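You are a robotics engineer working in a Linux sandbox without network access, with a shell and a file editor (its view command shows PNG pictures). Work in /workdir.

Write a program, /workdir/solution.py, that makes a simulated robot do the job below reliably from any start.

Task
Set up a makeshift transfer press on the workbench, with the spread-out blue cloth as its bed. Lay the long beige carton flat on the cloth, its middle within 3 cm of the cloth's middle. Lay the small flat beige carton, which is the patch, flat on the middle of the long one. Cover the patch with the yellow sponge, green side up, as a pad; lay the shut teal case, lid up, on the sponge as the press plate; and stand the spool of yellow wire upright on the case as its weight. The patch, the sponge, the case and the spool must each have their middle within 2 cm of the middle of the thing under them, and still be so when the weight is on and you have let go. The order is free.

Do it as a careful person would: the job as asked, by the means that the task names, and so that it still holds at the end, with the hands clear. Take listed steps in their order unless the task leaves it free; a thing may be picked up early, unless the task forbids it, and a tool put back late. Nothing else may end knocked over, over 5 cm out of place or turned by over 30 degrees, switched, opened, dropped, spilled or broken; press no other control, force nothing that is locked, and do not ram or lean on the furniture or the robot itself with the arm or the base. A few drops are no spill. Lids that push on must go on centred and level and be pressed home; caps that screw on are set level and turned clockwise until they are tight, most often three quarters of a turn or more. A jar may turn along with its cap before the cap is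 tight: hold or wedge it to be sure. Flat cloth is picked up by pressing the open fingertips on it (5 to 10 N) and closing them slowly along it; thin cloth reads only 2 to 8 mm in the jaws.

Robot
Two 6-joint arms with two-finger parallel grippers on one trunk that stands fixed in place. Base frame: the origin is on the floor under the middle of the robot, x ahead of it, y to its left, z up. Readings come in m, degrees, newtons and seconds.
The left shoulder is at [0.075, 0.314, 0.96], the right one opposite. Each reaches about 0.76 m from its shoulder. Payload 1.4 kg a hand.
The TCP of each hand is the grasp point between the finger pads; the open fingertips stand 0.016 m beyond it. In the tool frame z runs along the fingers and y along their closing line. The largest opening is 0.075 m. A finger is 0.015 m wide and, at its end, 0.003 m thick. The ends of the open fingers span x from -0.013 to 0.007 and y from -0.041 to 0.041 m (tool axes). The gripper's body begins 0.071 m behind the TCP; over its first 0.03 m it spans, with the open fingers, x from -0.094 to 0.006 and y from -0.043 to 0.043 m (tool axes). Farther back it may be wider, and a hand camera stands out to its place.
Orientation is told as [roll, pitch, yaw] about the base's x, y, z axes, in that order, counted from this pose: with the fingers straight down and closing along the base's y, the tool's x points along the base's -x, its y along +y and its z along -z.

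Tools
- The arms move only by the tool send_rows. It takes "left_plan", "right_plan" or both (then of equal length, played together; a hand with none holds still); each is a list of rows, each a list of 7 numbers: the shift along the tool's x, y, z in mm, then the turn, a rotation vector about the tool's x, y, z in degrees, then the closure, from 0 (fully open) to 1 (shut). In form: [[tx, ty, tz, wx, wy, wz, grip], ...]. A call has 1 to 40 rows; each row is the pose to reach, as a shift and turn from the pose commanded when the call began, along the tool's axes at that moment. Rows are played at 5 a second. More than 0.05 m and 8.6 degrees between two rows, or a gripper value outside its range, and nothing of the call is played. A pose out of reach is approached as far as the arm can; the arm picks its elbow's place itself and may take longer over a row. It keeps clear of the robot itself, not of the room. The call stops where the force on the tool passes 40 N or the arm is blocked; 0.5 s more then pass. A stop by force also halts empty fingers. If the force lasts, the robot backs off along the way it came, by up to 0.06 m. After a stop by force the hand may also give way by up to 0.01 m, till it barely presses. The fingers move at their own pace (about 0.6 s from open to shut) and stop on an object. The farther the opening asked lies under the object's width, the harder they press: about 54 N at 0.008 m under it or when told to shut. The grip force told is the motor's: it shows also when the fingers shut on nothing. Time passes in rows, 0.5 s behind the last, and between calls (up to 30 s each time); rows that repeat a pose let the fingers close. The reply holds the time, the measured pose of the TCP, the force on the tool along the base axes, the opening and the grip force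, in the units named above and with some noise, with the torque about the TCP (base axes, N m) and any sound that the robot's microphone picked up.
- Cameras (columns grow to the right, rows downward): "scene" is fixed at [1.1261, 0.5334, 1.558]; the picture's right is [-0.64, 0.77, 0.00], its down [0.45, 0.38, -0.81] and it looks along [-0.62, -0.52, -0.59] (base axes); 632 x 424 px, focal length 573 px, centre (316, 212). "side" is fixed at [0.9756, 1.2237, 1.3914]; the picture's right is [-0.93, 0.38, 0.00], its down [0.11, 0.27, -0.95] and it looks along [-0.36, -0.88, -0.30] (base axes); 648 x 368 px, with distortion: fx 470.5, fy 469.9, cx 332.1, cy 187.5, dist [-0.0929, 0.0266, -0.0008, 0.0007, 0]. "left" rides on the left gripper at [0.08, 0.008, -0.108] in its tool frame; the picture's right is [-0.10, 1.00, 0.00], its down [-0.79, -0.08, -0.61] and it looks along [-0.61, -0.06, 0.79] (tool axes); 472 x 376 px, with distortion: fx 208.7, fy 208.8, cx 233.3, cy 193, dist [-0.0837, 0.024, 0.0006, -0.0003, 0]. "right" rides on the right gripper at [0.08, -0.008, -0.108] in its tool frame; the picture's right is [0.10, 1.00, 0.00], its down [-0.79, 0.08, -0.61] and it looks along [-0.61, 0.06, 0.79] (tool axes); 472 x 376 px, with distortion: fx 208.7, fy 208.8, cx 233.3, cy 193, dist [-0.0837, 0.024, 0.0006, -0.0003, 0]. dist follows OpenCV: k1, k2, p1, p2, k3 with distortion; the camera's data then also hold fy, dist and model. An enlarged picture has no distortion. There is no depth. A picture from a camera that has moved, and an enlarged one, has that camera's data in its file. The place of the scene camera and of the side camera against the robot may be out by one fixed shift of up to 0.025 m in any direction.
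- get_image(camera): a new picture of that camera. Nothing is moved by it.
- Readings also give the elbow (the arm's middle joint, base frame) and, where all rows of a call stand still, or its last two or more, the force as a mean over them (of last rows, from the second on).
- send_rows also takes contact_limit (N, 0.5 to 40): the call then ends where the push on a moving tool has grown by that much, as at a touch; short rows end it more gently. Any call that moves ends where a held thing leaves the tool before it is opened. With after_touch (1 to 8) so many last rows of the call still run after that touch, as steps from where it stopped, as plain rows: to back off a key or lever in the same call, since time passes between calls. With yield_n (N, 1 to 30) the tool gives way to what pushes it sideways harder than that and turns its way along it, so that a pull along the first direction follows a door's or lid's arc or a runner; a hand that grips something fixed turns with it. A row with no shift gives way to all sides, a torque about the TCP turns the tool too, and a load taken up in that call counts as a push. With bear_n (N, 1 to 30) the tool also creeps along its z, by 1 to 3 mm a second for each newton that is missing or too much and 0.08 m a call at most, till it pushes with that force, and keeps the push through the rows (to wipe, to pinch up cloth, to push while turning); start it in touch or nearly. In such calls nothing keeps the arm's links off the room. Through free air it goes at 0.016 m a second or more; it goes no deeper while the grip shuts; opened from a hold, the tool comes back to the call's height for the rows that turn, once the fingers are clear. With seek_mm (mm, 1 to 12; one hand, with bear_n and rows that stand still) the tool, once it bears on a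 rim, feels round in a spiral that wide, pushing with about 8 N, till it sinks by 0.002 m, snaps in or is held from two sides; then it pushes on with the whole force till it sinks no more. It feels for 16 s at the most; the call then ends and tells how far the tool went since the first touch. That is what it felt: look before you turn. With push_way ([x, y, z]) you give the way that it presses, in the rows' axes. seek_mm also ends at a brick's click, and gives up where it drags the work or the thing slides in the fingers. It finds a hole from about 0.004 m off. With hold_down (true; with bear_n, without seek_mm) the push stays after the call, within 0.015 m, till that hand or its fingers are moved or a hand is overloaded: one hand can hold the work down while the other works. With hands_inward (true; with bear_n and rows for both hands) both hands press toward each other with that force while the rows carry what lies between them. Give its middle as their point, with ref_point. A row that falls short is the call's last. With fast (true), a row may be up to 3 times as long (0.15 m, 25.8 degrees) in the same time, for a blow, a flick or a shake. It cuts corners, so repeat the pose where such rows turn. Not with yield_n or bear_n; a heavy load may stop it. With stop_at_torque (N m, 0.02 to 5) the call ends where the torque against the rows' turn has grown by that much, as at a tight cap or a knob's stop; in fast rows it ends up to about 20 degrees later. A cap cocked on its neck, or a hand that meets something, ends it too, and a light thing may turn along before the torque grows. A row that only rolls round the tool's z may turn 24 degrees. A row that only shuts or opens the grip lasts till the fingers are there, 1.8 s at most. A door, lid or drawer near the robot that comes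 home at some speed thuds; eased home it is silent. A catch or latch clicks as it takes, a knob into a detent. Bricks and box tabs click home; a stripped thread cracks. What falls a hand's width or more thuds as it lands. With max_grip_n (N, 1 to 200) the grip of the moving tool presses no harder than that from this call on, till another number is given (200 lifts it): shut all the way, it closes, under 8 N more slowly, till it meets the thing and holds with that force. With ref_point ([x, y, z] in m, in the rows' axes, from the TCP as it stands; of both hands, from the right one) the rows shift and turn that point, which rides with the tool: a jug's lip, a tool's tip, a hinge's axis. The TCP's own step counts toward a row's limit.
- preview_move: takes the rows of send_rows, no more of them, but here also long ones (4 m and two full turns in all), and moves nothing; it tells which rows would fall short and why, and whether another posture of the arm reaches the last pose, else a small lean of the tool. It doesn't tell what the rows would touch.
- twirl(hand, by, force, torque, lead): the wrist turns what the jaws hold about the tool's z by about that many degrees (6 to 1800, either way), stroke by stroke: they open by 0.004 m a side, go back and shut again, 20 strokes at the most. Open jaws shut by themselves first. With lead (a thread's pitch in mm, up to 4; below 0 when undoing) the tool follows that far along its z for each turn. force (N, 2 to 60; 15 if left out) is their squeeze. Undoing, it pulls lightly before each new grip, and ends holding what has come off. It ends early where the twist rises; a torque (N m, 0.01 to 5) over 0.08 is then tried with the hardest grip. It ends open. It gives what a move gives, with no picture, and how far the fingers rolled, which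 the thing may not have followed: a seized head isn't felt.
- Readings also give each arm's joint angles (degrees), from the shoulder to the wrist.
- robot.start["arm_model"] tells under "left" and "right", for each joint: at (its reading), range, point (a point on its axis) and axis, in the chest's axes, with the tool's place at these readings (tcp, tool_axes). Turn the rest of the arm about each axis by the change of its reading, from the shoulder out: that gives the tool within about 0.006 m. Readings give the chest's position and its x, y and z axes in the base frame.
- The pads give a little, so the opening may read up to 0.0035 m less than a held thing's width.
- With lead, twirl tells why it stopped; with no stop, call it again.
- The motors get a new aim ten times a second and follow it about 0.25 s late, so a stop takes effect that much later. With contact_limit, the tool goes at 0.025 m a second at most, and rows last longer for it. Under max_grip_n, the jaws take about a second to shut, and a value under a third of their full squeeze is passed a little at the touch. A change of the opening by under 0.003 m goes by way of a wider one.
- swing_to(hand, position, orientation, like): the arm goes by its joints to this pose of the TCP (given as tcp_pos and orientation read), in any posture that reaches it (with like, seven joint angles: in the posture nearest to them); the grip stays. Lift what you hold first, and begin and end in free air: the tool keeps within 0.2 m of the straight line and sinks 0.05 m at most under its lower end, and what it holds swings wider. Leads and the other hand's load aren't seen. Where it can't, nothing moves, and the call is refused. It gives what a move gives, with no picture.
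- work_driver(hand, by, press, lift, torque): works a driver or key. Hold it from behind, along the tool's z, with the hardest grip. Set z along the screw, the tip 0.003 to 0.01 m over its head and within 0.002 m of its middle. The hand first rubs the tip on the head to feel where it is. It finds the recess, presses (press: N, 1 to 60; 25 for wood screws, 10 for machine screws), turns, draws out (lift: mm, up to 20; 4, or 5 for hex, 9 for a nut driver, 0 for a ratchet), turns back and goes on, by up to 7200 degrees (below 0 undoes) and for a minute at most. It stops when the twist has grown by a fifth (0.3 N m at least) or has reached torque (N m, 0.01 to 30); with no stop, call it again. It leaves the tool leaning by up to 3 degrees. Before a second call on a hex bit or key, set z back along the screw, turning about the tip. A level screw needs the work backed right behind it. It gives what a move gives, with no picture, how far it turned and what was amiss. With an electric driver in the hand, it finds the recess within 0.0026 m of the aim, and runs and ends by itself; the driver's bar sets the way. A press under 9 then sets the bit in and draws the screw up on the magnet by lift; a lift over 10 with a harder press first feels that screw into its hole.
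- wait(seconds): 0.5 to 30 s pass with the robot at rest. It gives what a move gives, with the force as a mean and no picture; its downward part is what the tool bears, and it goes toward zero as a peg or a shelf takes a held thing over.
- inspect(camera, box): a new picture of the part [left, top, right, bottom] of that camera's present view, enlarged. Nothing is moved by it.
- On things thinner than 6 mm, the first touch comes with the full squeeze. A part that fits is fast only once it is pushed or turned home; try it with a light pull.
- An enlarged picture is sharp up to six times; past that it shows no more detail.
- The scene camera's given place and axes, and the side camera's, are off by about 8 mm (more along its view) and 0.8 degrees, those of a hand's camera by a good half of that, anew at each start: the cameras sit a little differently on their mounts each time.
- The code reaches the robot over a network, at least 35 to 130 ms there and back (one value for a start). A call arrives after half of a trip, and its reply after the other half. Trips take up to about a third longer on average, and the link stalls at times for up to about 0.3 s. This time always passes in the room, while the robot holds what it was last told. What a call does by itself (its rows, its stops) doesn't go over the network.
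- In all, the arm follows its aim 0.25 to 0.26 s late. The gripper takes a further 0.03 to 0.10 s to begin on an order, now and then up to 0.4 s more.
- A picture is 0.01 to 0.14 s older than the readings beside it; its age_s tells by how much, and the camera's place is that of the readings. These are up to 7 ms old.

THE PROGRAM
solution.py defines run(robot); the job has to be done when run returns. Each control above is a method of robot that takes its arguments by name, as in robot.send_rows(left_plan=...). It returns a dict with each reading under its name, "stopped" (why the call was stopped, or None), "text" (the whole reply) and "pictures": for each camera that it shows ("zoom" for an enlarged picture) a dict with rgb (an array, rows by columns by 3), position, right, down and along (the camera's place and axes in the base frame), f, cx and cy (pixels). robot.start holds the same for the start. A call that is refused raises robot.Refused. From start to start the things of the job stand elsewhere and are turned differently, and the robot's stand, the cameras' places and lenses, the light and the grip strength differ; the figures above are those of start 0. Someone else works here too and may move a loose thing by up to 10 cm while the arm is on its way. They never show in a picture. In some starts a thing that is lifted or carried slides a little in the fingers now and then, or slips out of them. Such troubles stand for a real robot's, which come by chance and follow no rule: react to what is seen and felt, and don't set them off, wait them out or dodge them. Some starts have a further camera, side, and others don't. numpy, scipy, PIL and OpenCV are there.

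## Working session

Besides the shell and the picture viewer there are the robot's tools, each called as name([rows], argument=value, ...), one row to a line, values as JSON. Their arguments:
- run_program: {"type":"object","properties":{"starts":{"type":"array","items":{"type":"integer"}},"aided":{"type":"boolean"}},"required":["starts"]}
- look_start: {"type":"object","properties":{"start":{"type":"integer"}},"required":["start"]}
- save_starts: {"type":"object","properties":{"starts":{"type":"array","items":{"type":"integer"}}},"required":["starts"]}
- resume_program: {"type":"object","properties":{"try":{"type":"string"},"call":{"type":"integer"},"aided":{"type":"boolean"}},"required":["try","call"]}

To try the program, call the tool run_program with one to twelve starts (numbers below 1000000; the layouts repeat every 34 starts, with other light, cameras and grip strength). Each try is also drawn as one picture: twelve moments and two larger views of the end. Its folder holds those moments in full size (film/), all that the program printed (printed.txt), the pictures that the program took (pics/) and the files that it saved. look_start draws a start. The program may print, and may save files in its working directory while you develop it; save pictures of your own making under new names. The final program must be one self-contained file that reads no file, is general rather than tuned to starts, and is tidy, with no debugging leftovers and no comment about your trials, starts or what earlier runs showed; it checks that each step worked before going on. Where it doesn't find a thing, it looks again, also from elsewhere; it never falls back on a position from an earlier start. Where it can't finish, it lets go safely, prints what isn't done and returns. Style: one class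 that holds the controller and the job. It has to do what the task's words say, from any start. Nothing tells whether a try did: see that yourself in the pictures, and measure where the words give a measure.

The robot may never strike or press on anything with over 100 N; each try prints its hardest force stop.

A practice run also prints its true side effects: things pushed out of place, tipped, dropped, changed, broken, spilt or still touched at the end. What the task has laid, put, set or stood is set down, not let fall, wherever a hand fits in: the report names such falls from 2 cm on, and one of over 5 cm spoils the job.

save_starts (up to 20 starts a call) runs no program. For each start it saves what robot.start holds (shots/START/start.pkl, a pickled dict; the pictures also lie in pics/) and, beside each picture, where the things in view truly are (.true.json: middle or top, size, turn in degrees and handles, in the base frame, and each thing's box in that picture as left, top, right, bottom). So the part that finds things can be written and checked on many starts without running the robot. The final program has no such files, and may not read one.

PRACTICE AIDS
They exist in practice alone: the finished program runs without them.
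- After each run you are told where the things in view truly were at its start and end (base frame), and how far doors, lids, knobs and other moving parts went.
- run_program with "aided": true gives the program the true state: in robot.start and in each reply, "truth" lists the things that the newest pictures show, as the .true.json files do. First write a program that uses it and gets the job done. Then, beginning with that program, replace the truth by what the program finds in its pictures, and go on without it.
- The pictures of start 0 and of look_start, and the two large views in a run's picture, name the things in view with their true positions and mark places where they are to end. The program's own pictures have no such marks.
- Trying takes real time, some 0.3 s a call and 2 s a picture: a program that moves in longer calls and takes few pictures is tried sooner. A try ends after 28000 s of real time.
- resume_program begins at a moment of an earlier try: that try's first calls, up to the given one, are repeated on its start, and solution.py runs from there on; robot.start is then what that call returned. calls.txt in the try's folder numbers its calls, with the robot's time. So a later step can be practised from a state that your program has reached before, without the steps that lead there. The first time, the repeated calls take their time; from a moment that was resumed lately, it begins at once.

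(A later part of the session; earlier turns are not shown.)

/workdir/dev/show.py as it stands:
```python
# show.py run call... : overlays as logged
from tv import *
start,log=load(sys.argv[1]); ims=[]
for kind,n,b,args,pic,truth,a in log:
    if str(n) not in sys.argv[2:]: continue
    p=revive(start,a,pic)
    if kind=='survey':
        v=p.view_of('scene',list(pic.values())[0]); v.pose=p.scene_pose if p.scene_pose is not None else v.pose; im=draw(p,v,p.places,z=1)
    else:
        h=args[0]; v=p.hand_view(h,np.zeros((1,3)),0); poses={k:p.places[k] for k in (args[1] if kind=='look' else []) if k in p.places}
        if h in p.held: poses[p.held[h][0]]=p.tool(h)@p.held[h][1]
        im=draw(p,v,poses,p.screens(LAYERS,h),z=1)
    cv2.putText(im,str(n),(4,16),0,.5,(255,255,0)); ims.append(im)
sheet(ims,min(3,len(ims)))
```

```bash
cd /workdir/dev; python show.py 043_start1024 140 144; cp v.png v2.png; python - <<'E'
import cv2,numpy as np,glob
a=cv2.imread('/workdir/dev/v2.png'); f=sorted(glob.glob('/workdir/runs/043_start1058/pics/*scene.png'))
b=cv2.imread(f[min(3,len(f)-1)]); print(len(f),b.shape)
H=max(a.shape[0],b.shape[0]); pad=lambda i: cv2.copyMakeBorder(i,0,H-i.shape[0],0,0,0)
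cv2.imwrite('/workdir/dev/v.png',np.hstack([pad(a),pad(b)]))
E
```

```text
105 (424, 632, 3)
```

View /workdir/dev/v.png

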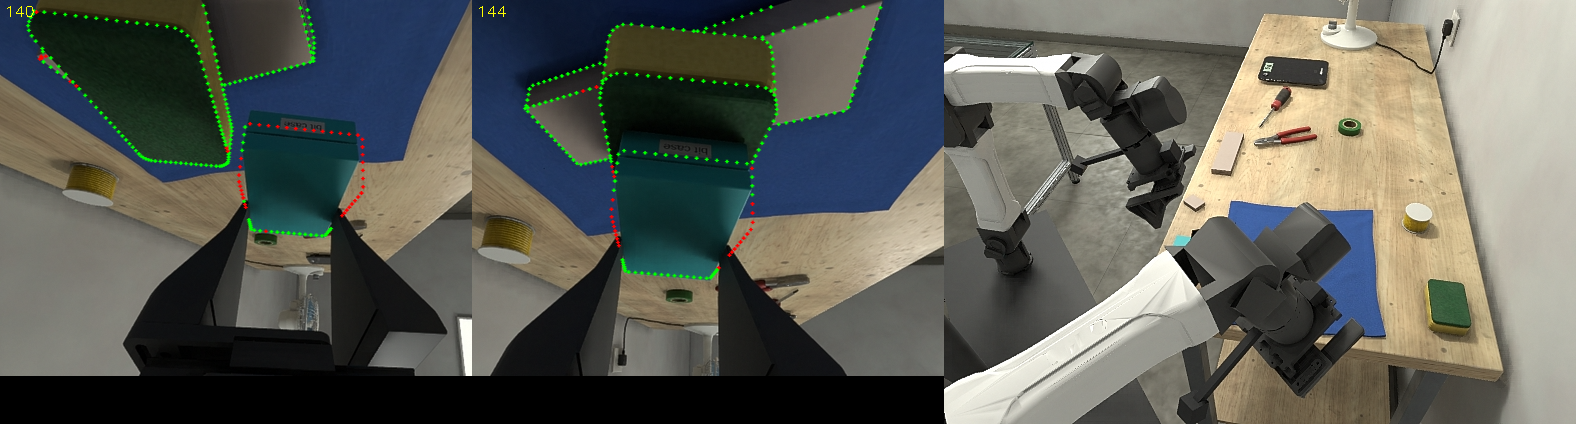

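```bash
cd /workdir/dev; ls; wc -l src/*; cat build.sh; cat src/a_geom.py src/b_things.py
```

```text
a.txt
b.txt
base.py
build.sh
col.py
col2.py
e1.py
e2.py
e3.py
e4.py
e5.py
e6.py
ed.py
fr.py
hooks.py
j6.py
jumps.py
kp.py
lay.py
m0.png
m10.png
m20.png
m30.png
main.py
mont.py
occ.py
offs.py
pnp1.py
redo.py
show.py
sl.py
src
src_old1
src_old2
src_old3
src_old4
summ.py
t1.py
t10.py
t11.py
t12.py
t13.py
t14.py
t15.py
t16.py
t17.py
t18.py
t2.py
t3.py
t4.py
t5.py
t6.py
t7.py
t8.py
t9.py
tc.py
th.py
tint.py
tm.py
top.py
tp.py
tq.py
ts.py
ts2.py
tv.py
tw.py
v.png
v2.png
vb.sh
vis0.py
x1.py
x2.py
x3.py
x4.py
x5.py
x6.py
x7.py
x8.py
x9.py
   92 src/a_geom.py
  115 src/b_things.py
  153 src/c_vision.py
  204 src/d_plan.py
  167 src/e_move.py
  369 src/f_look.py
  237 src/g_job.py
 1337 total
#!/bin/bash
cd /workdir/dev; cat src/[a-g]_*.py > main.py
if [ "$1" = final ]; then cp main.py ../solution.py; else cat main.py hooks.py $1 > ../solution.py; fi
python -m py_compile ../solution.py
"""Stack a makeshift transfer press on the blue cloth: long carton, patch, sponge, case, spool.

The scene camera tells roughly where things lie.  Every grasp and every setting-down is then
steered by the camera on the hand, by fitting the things' known shapes to its pictures.
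Poses are 4 x 4 matrices in metres; a thing's pose is that of the middle of its underside.
"""
from collections import Counter
from contextlib import suppress
from itertools import product
from types import SimpleNamespace

import cv2
import numpy as np
from scipy.spatial import ConvexHull
from scipy.spatial.transform import Rotation

UP = np.array([0.0, 0.0, 1.0])
FINGERS_DOWN = np.diag([-1.0, 1.0, -1.0])


def frame(position=(0, 0, 0), axes=np.eye(3)):
    """Pose (or array of poses) from position and axes."""
    position, axes = np.asarray(position, float), np.asarray(axes, float)
    pose = np.zeros(np.broadcast_shapes(position.shape[:-1], axes.shape[:-2]) + (4, 4))
    pose[..., :3, :3], pose[..., :3, 3], pose[..., 3, 3] = axes, position, 1
    return pose


def turn(axis, degrees):
    """Rotation matrix (or array of them) about the x, y or z axis."""
    vectors = np.radians(np.asarray(degrees, float))[..., None] * np.eye(3)["xyz".index(axis)]
    return Rotation.from_rotvec(vectors.reshape(-1, 3)).as_matrix().reshape(vectors.shape + (3,))


def carry(pose, points):
    """Points given in a pose's own frame, told in the frame around it."""
    return points @ np.swapaxes(pose[..., :3, :3], -1, -2) + pose[..., None, :3, 3]


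def nudge(pose, shift, twist=(0, 0, 0), pivot=None):
    """The pose turned by a rotation vector about the pivot (else about itself), then shifted."""
    axes = Rotation.from_rotvec(twist).as_matrix()
    pivot = pose[..., :3, 3] if pivot is None else pivot
    return frame((pose[..., :3, 3] - pivot) @ axes.T + pivot + shift, axes @ pose[..., :3, :3])


def unit(vectors):
    return vectors / (np.linalg.norm(vectors, axis=-1, keepdims=True) + 1e-12)


def heading(vector):
    return np.degrees(np.arctan2(vector[..., 1], vector[..., 0]))


def wrap(degrees, period=360):
    return (degrees + period / 2) % period - period / 2


def ramp(value, zero, one):
    return np.clip((value - zero) / (one - zero), 0, 1)


def lattice(*spans, step=0.004):
    """All shifts within so much along x, y and z."""
    return np.array(list(product(*(np.linspace(-span, span, 2 * round(span / step) + 1) for span in spans))))


def slab(length, width, levels, corner=0.0):
    """Corner points of a block with rounded upright edges; each level is a height and an inset."""
    angles = np.radians(np.arange(7.5, 360, 15))
    circle = np.stack([np.cos(angles), np.sin(angles)], 1)
    core = np.sign(circle) * [length / 2 - corner, width / 2 - corner]
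    return np.array([(x, y, height) for height, inset in levels
                     for x, y in np.unique(core + (corner - inset) * circle, axis=0)])


def solid(points, colour=None):
    """A convex part: its bounding planes, and points along its edges with the faces that meet there."""
    hull = ConvexHull(points)
    samples = []
    for face, other in product(range(len(hull.simplices)), range(3)):
        beside = hull.neighbors[face, other]
        normals = hull.equations[[face, beside], :3]
        if face < beside and normals[0] @ normals[1] < 0.9999:
            start, end = points[np.delete(hull.simplices[face], other)]
            count = int(np.ceil(np.linalg.norm(end - start) / 0.004))
            samples += [(start + (end - start) * (k + 0.5) / count, unit(end - start), *normals)
                        for k in range(count)]
    spots, along, first, second = np.swapaxes(samples, 0, 1)
    return SimpleNamespace(colour=colour, corners=points, planes=np.unique(hull.equations.round(7), axis=0),
                           spots=spots, along=along, first=first, second=second)


BENCH = 0.900
CLOTH_TOP = BENCH + 0.006
WALL_GAP = 0.021  # between the bench's edge, as it shows, and the wall
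LONG, PATCH, SPONGE, CASE, SPOOL = LAYERS = ("long carton", "patch", "sponge", "case", "spool")
SIZE = {LONG: (0.168, 0.049, 0.016), PATCH: (0.042, 0.030, 0.012), SPONGE: (0.096, 0.066, 0.032),
        CASE: (0.070, 0.050, 0.026), SPOOL: (0.056, 0.056, 0.040)}
PARTS = {
    LONG: [solid(slab(0.168, 0.049, [(0, 0), (0.0158, 0.0003)]), "shaded beige"),
           solid(slab(0.168, 0.049, [(0.0157, 0), (0.016, 0)]), "beige")],
    PATCH: [solid(slab(0.042, 0.030, [(0, 0), (0.0118, 0.0003)]), "shaded beige"),
            solid(slab(0.042, 0.030, [(0.0117, 0), (0.012, 0)]), "beige")],
    SPONGE: [solid(slab(0.0958, 0.0654, [(0, 0.0023), (0.0023, 0), (0.029, 0)], 0.009), "yellow"),
             solid(slab(0.096, 0.0656, [(0.0258, 0), (0.030, 0), (0.032, 0.002)], 0.009), "green")],
    CASE: [solid(slab(0.070, 0.050, [(0, 0), (0.026, 0)]), "teal")],
    SPOOL: [solid(slab(0.051, 0.051, [(0.003, 0), (0.039, 0)], 0.0255), "yellow"),
            solid(slab(0.056, 0.056, [(0.038, 0), (0.040, 0)], 0.028), "white")],
}
# Ranges of log(red / green) and log(blue / green), counted from the colour of the bench's wood:
# (none below, full from, full up to, none above).
COLOURS = {
    "blue": ((-0.85, -0.65, -0.30, -0.15), (0.30, 0.50, 2.0, 3.0)),
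    "teal": ((-5.0, -4.0, -0.70, -0.35), (0.00, 0.12, 0.55, 0.70)),
    "green": ((-1.10, -0.90, -0.36, -0.15), (-0.70, -0.50, 0.02, 0.14)),
    "yellow": ((-0.45, -0.25, 0.20, 0.32), (-5.0, -4.0, -0.40, -0.15)),
    "beige": ((-0.14, -0.07, 0.10, 0.20), (0.03, 0.12, 0.24, 0.36)),
    "shaded beige": ((-0.32, -0.20, 0.08, 0.16), (-0.01, 0.07, 0.50, 0.62)),
    "wood": ((-0.15, -0.08, 0.12, 0.20), (-0.25, -0.15, 0.04, 0.11)),
    "white": ((-0.27, -0.19, -0.02, 0.06), (0.05, 0.14, 0.28, 0.38)),
}
CLOTH_TINT = np.array([-0.52, 0.75, -0.70])

# How each thing is taken: places along it, sides (0: across its width, 90: across its length), how far
# the jaws may be askew (degrees), heights of the fingertips over its underside, and the squeeze (N).
GRASPS = {
    LONG: ((0, -0.015, -0.03, -0.04, -0.05), (0,), (0, 5, 10), (0.003, 0.006), 30),
    PATCH: ((0, -0.006), (0, 90), (0, 8, 16, 24), (0.0025,), 15),
    SPONGE: ((0, -0.01, -0.02), (0,), (0, 4, 8), (0.008, 0.012), 7),
    CASE: ((0, -0.006, -0.012), (0,), (0, 5, 10), (0.004,), 25),
    SPOOL: ((0, -0.004), range(0, 180, 10), (0,), (0.012, 0.018), 35),
}
# A thing that cannot be taken where it lies is first slid under a fingertip: to within this radius of the
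# arm's base, and off the wall.
EASY_REACH = {LONG: 0.69, PATCH: 0.64, SPONGE: 0.65, CASE: 0.65, SPOOL: 0.665}
SLIDING_PRESS = 3.0  # N
# Tilts and rolls of the hand at which a fingertip has grip on a smooth top: steep, or flat and on its side.
SLIDING_POSTURES = [*product((20, 32, 40), (0, -30, 30, -66, 66)), *product((66, 70), (-54, 54)),
                    *product((65, 68, 71, 74, 78, 82), (-68, 68))]

HANDS = ("left", "right")
ARM_BASE = {"left": np.array([0.06, 0.3, 0.96]), "right": np.array([0.06, -0.3, 0.96])}
SHOULDER, UPPER_ARM, FOREARM, FOREARM_BEND, WRIST_LINK = 0.02, 0.264, 0.2523, 13.8, 0.074
WRIST = np.array([-0.044, 0, -0.1664])
WRIST_MOTOR = 0.075, 0.047  # how far it stands out from the wrist, in the arm's plane, and its radius
FULL_STRETCH = 0.5155
JOINT_RANGE = np.array([140, 115, 170, 87, 87, 117])
JOINT_PLAY = np.array([0.2, 0.5, 0.45, 0.4, 0.3, 0.25])  # degrees by which friction keeps each joint behind
JOINT_STIFFNESS = np.array([80, 80, 80, 10, 10, 10])  # N m per radian
OPENING = 0.075
PAD = np.array([0.001, 0, 0.009])  # the part of the fingers that holds a flat thing
# Balls (x, y, z, radius) that fill the fingers, open and shut, and the rest of the hand with its camera.
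FINGER_BALLS = [(0.001, 0.0015, 0.011, 0.005), (-0.004, 0.0035, -0.004, 0.007), (-0.015, 0.0075, -0.03, 0.011),
                (-0.015, 0.0235, -0.058, 0.006), (-0.085, 0.0235, -0.058, 0.006)]
OPEN_FINGERS, SHUT_FINGERS = (np.array([(x, side * (gap / 2 + y), z, radius) for side in (-1, 1)
                                        for x, y, z, radius in FINGER_BALLS]) for gap in (OPENING, 0))
HAND_BALLS = np.array([(x, side * y, z, radius) for side in (-1, 1) for x, y, z, radius in [
    (-0.004, 0.035, -0.081, 0.011), (-0.004, 0.012, -0.081, 0.011), (-0.082, 0.033, -0.085, 0.011),
    (-0.04, 0.048, -0.066, 0.007), (0.084, 0.008, -0.115, 0.015)]]
    + [(-0.044, 0, -0.12, 0.036), (*WRIST, 0.045), (-0.044, 0, -0.24, 0.047), (0.02, 0, -0.125, 0.008),
       (0.05, 0, -0.12, 0.008)])

TIP = np.array([0.0063, 0.039, 0.016])  # the corner of an open fingertip that the hand's camera sees
# What the hand's camera sees of a finger whose pad lies at y = 0, and of the gripper's body.
FINGER_SHAPE = np.array([(0.008, -0.0005, 0.017), (-0.002, -0.0005, 0.017), (0.008, 0.005, 0.017),
                         (-0.002, 0.005, 0.017), (-0.012, -0.0005, -0.062), (-0.062, -0.0005, -0.062),
                         (-0.012, 0.040, -0.062), (-0.062, 0.040, -0.062)])
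FINGERS = {side: solid(FINGER_SHAPE * [1, side, 1]) for side in (-1, 1)}
GRIPPER_BODY = solid(np.array(list(product((-0.095, 0.004), (-0.07, 0.07), (-0.11, -0.06)))))


class Setback(Exception):
    """A step did not go as planned; the job looks again and goes on from there."""


class Impasse(Exception):
    """The job cannot be finished."""


class TransferPress:
    """The controller and the job."""

    def __init__(self, robot):
        self.robot = robot
        self.readings = robot.start
        self.casts = {}  # per camera: its colour cast
        self.scene_pose = None  # the scene camera's pose, corrected by the sizes of the things
        self.mount_errors = {}  # per hand: by how much its camera really sits elsewhere
        self.errors = {hand: (np.zeros(3), np.eye(3)) for hand in HANDS}  # true tool pose against the read one
        self.aims = {}  # per hand: the pose last commanded
        self.anchored = set()  # the hands whose error is known from a look
        self.drags = {hand: np.zeros(6) for hand in HANDS}  # per joint: the way its friction is wound up (-1 to 1)
        self.grips = {hand: 0.0 for hand in HANDS}
        self.held = {}  # per hand: the name of the thing in it, and its pose in the tool's frame
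        self.places = {}  # per thing that is not in a hand: its pose
        self.pile = []  # the layers that lie on one another, from below
        self.misses = Counter()  # per thing: how often in a row a hand did not find it at its place
        self.placings = Counter()  # per thing: how often it has been put on the pile
        self.fumbles = []  # the tool poses at which the fingers got no hold
        self.strokes = []  # the places from which things have been slid
        self.cloth = self.middle = None  # the cloth's outline and its middle
        self.wall = np.array([0, 0, 0, 1.0])  # its outward normal and its distance along that
        self.homes = {hand: heading(self.read_pose(hand)[:3, 3] - ARM_BASE[hand]) for hand in HANDS}
        self.wholes = {camera: self.view_of(camera, robot.start["pictures"][camera]) for camera in ("scene", *HANDS)}
        self.mounts = {hand: np.linalg.inv(self.read_pose(hand)) @ self.wholes[hand].pose for hand in HANDS}
```

```bash
cd /workdir/dev; cat src/c_vision.py
```

```text
    # ------------------------------------------------------------------ pictures

    def view_of(self, camera, picture):
        """An undistorted, white-balanced picture with the pose of its camera."""
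        rgb, focal, centre = picture["rgb"], picture["f"], np.array([picture["cx"], picture["cy"]])
        if "dist" in picture:
            lens = np.array([[focal, 0, centre[0]], [0, picture["fy"], centre[1]], [0, 0, 1]])
            ideal = np.array([[focal, 0, centre[0]], [0, focal, centre[1]], [0, 0, 1]])
            rgb = cv2.undistort(rgb, lens, np.array(picture["dist"]), None, ideal)
        rgb = rgb.astype(np.float32)
        red, green, blue = cv2.split(np.log(cv2.GaussianBlur(rgb, (0, 0), 0.7) + 4))
        tint = cv2.merge([red - green, blue - green, green])
        cloth = (tint[..., 1] > 0.3) & (abs(tint[..., 0] + 0.425) < 0.225) & (green > 3.7)
        if camera not in self.casts and cloth.sum() > 1500:
            self.casts[camera] = np.median(tint[cloth], axis=0) - CLOTH_TINT
        tint -= self.casts.get(camera, (0.22, -0.28, 5.1))
        likeness = {colour: np.minimum(np.interp(tint[..., 0], reds, (0, 1, 1, 0)),
                                       np.interp(tint[..., 1], blues, (0, 1, 1, 0))).astype(np.float32)
                    for colour, (reds, blues) in COLOURS.items()}
        likeness["beige"] *= ramp(tint[..., 2], -1.6, -0.9)
        likeness["shaded beige"] = np.maximum(likeness["shaded beige"], likeness["wood"] * ramp(tint[..., 2], -0.7, -1))
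        likeness["shaded beige"] *= np.interp(tint[..., 2], (-2.3, -1.9, -0.7, -0.4), (0, 1, 1, 0.6))
        likeness["white"] *= ramp(tint[..., 2], -0.9, -0.5)
        axes = Rotation.from_matrix(np.array([picture["right"], picture["down"], picture["along"]]).T)
        return SimpleNamespace(rgb=rgb, tint=tint, likeness=likeness, focal=focal, centre=centre - 0.5,
                               pose=frame(picture["position"], axes.as_matrix()))

    @staticmethod
    def project(view, points):
        """Pixels and depths of points."""
        local = (points - view.pose[:3, 3]) @ view.pose[:3, :3]
        depth = np.maximum(local[..., 2], 1e-3)
        return view.centre + view.focal * local[..., :2] / depth[..., None], depth

    @staticmethod
    def unproject(view, pixels, height):
        """Where the rays through the pixels meet a level plane; rays that miss it end far away."""
        rays = np.c_[(pixels - view.centre) / view.focal, np.ones(len(pixels))] @ view.pose[:3, :3].T
        return view.pose[:3, 3] + rays * (height - view.pose[2, 3]) / np.minimum(rays[:, 2:], -1e-3)

    @staticmethod
    def sample(image, pixels):
        """Values of an image between its pixels; zero outside it."""
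        grid = np.clip(pixels, -9, 9999).astype(np.float32).reshape(len(pixels), -1, 2)
        return cv2.remap(image, grid, None, cv2.INTER_LINEAR).reshape(pixels.shape[:-1] + image.shape[2:])

    @staticmethod
    def hidden(eye, points, part, pose):
        """Which points a part hides from the eye."""
        inverse = np.linalg.inv(pose)
        eye, points = carry(inverse, eye[None])[0], carry(inverse, points)
        rate = (points - eye) @ part.planes[:, :3].T + 1e-12
        meet = -(part.planes[:, :3] @ eye + part.planes[:, 3]) / rate
        enter = np.where(rate < 0, meet, 0).max(1)
        return enter < np.minimum(np.where(rate > 0, meet, np.inf).min(1),
                                  1 - 0.0002 / np.linalg.norm(points - eye, axis=1))

    def edges(self, view, name, pose, screens=()):
        """Stretches of outline of a thing's parts, as far as they are in sight: their points, outward ways
        and foreshortened lengths, the colour within, and the colour beyond if that belongs to the same thing."""
        eye, size = view.pose[:3, 3], np.array(view.rgb.shape[1::-1])
        for part, other in zip(PARTS[name], PARTS[name][::-1]):
            points, axes = carry(pose, part.spots), pose[:3, :3].T
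            rays = unit(points - eye)
            pixels, depth = self.project(view, points)
            keep = np.sum(rays * (part.first @ axes), 1) * np.sum(rays * (part.second @ axes), 1) < 0
            keep &= (depth > 0.02) & np.all((pixels > 5) & (pixels < size - 6), 1)
            for screen, place in [*screens, (other, pose)]:
                if screen is not part:
                    keep[keep] = ~self.hidden(eye, points[keep], screen, place)
            outward = np.cross(part.along @ axes, rays)
            outward, lengths = unit(outward), np.linalg.norm(outward, axis=1)
            outward *= np.where(np.sum(outward * ((part.first + part.second) @ axes), 1) < 0, -1, 1)[:, None]
            seam = self.hidden(eye, 2 * (points + 0.0005 * outward) - eye, other, pose)
            for chosen, beyond in ((keep & ~seam, None), (keep & seam, other.colour)):
                if chosen.any():
                    yield SimpleNamespace(points=points[chosen], outward=outward[chosen], lengths=lengths[chosen],
                                          within=part.colour, beyond=beyond)

    def find_edges(self, view, edge, reach):
        """Search across an expected edge.  Gives per point its normal in the picture, the offset (pixels) of
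        what was found, and its strength."""
        pixels, depth = self.project(view, edge.points)
        normal = unit(self.project(view, edge.points + 1e-4 * edge.outward)[0] - pixels)
        reach = np.clip(reach * view.focal / depth, 1.5, 24)[:, None]
        steps = np.arange(-np.ceil(reach.max()) - 4, np.ceil(reach.max()) + 5)
        grid = (pixels[:, None, None] + steps[:, None, None] * normal[:, None, None]
                + np.array([-1.2, 0, 1.2])[:, None] * (normal[:, None, None, ::-1] * [1, -1]))
        rgb, tint, within, beyond = (self.sample(image, grid).mean(2) for image in (
            view.rgb, view.tint, view.likeness[edge.within], view.likeness[edge.beyond or edge.within]))
        contrast = np.linalg.norm((tint[:, 2:] - tint[:, :-2]) * [1, 1, 0.5], axis=2)
        peak = (contrast[:, 3:-3] >= contrast[:, 2:-4]) & (contrast[:, 3:-3] >= contrast[:, 4:-2])
        inner, outer = np.maximum(within[:, 1:-7], within[:, 2:-6]), np.minimum(beyond[:, 6:-2], beyond[:, 7:-1])
        fits = (0.15 + 0.85 * inner) * (outer if edge.beyond else 1 - 0.5 * outer)
        strength = peak * ramp(contrast[:, 3:-3], 0.02, 0.14) * fits * (abs(steps[4:-4]) <= reach + 0.5)
        best = np.argmax(strength * np.exp(-0.5 * (steps[4:-4] / reach) ** 2), 1)
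        rows = np.arange(len(pixels))
        change = np.diff(rgb[rows[:, None], best[:, None] + np.arange(2, 7)], axis=1)
        weight = np.maximum(np.sum(change * change.sum(1, keepdims=True), 2), 0) + 1e-6
        offset = steps[4:-4][best] + weight @ [-1.5, -0.5, 0.5, 1.5] / weight.sum(1)
        return normal, offset, strength[rows, best]

    def fit(self, view, poses, spreads, camera_spread, pivot, screens=(), reach=0.006):
        """Move the things and the camera until the things' edges lie on the picture's.

        A spread tells how far a pose may be off: three shifts (m), then three turns (rad).  The
        camera turns about the pivot, and the view's pose is changed in place.  Gives the new
        poses, and the share of each thing's outline that was found.
        """
        names, start = list(poses), view.pose
        prior = 1 / (np.concatenate([camera_spread, *(spreads[name] for name in names)]) + 1e-6) ** 2
        state, moved, found = np.zeros(len(prior)), dict(poses), {}
        for span in np.geomspace(reach, 0.001, 8):
            information, pull = np.diag(prior), -prior * state
            for k, name in enumerate(names, 1):
                others = [(part, moved[other]) for other in names if other != name for part in PARTS[other]]
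                centre, seen, whole = moved[name][:3, 3], 0, 0
                for edge in self.edges(view, name, moved[name], [*screens, *others]):
                    points = edge.points
                    normal, offset, strength = self.find_edges(view, edge, span)
                    pixels, depth = self.project(view, points)
                    slope = np.c_[normal, -np.sum(normal * (pixels - view.centre), 1) / view.focal]
                    slope = slope @ view.pose[:3, :3].T
                    pixel = depth / view.focal
                    miss, noise = offset * pixel, np.hypot(0.0004, 0.4 * pixel)
                    rates = np.zeros((len(points), len(state)))
                    rates[:, :6] = -np.c_[slope, np.cross(points - pivot - state[:3], slope)]
                    rates[:, 6 * k:6 * k + 6] = np.c_[slope, np.cross(points - centre, slope)]
                    weight = 0.3 * edge.lengths * strength / noise ** 2 / (1 + (miss / np.hypot(noise, span / 3)) ** 2)
                    information += rates.T @ (rates * weight[:, None])
                    pull += rates.T @ (weight * miss)
                    hit = ramp(strength, 0.1, 0.4) * (abs(miss) < 2.5 * noise)
                    seen, whole = seen + edge.lengths @ hit, whole + edge.lengths @ ((hit > 0) | (not edge.beyond))
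                found[name] = seen / max(whole, 10)
            state += np.linalg.solve(information, pull)
            view.pose = nudge(start, state[:3], state[3:6], pivot)
            moved = {name: nudge(poses[name], state[6 * k:6 * k + 3], state[6 * k + 3:6 * k + 6])
                     for k, name in enumerate(names, 1)}
        return moved, found

    def match(self, view, poses, screens=(), shifts=np.zeros((1, 3))):
        """How well the things' colours fill their outlines, for each of many trial shifts (0 to 1)."""
        total, count = np.zeros(len(shifts)), 0
        for name, pose in poses.items():
            others = [(part, poses[other]) for other in poses if other != name for part in PARTS[other]]
            for edge in self.edges(view, name, pose, [*screens, *others]):
                rim, step = edge.points[::2] + shifts[:, None], 0.003 * edge.outward[::2]
                image = cv2.merge([view.likeness[edge.within], view.tint[..., 2]])
                inner, outer = (self.sample(image, self.project(view, rim + side * step)[0]) for side in (-1, 1))
                contrast = np.maximum(1 - outer[..., 0], 0.8 * ramp(abs(inner - outer)[..., 1], 0.1, 0.5))
                total += (inner[..., 0] * (0.15 + 0.85 * contrast)) @ edge.lengths[::2]
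                count += edge.lengths[::2].sum()
        return total / max(count, 10)
```

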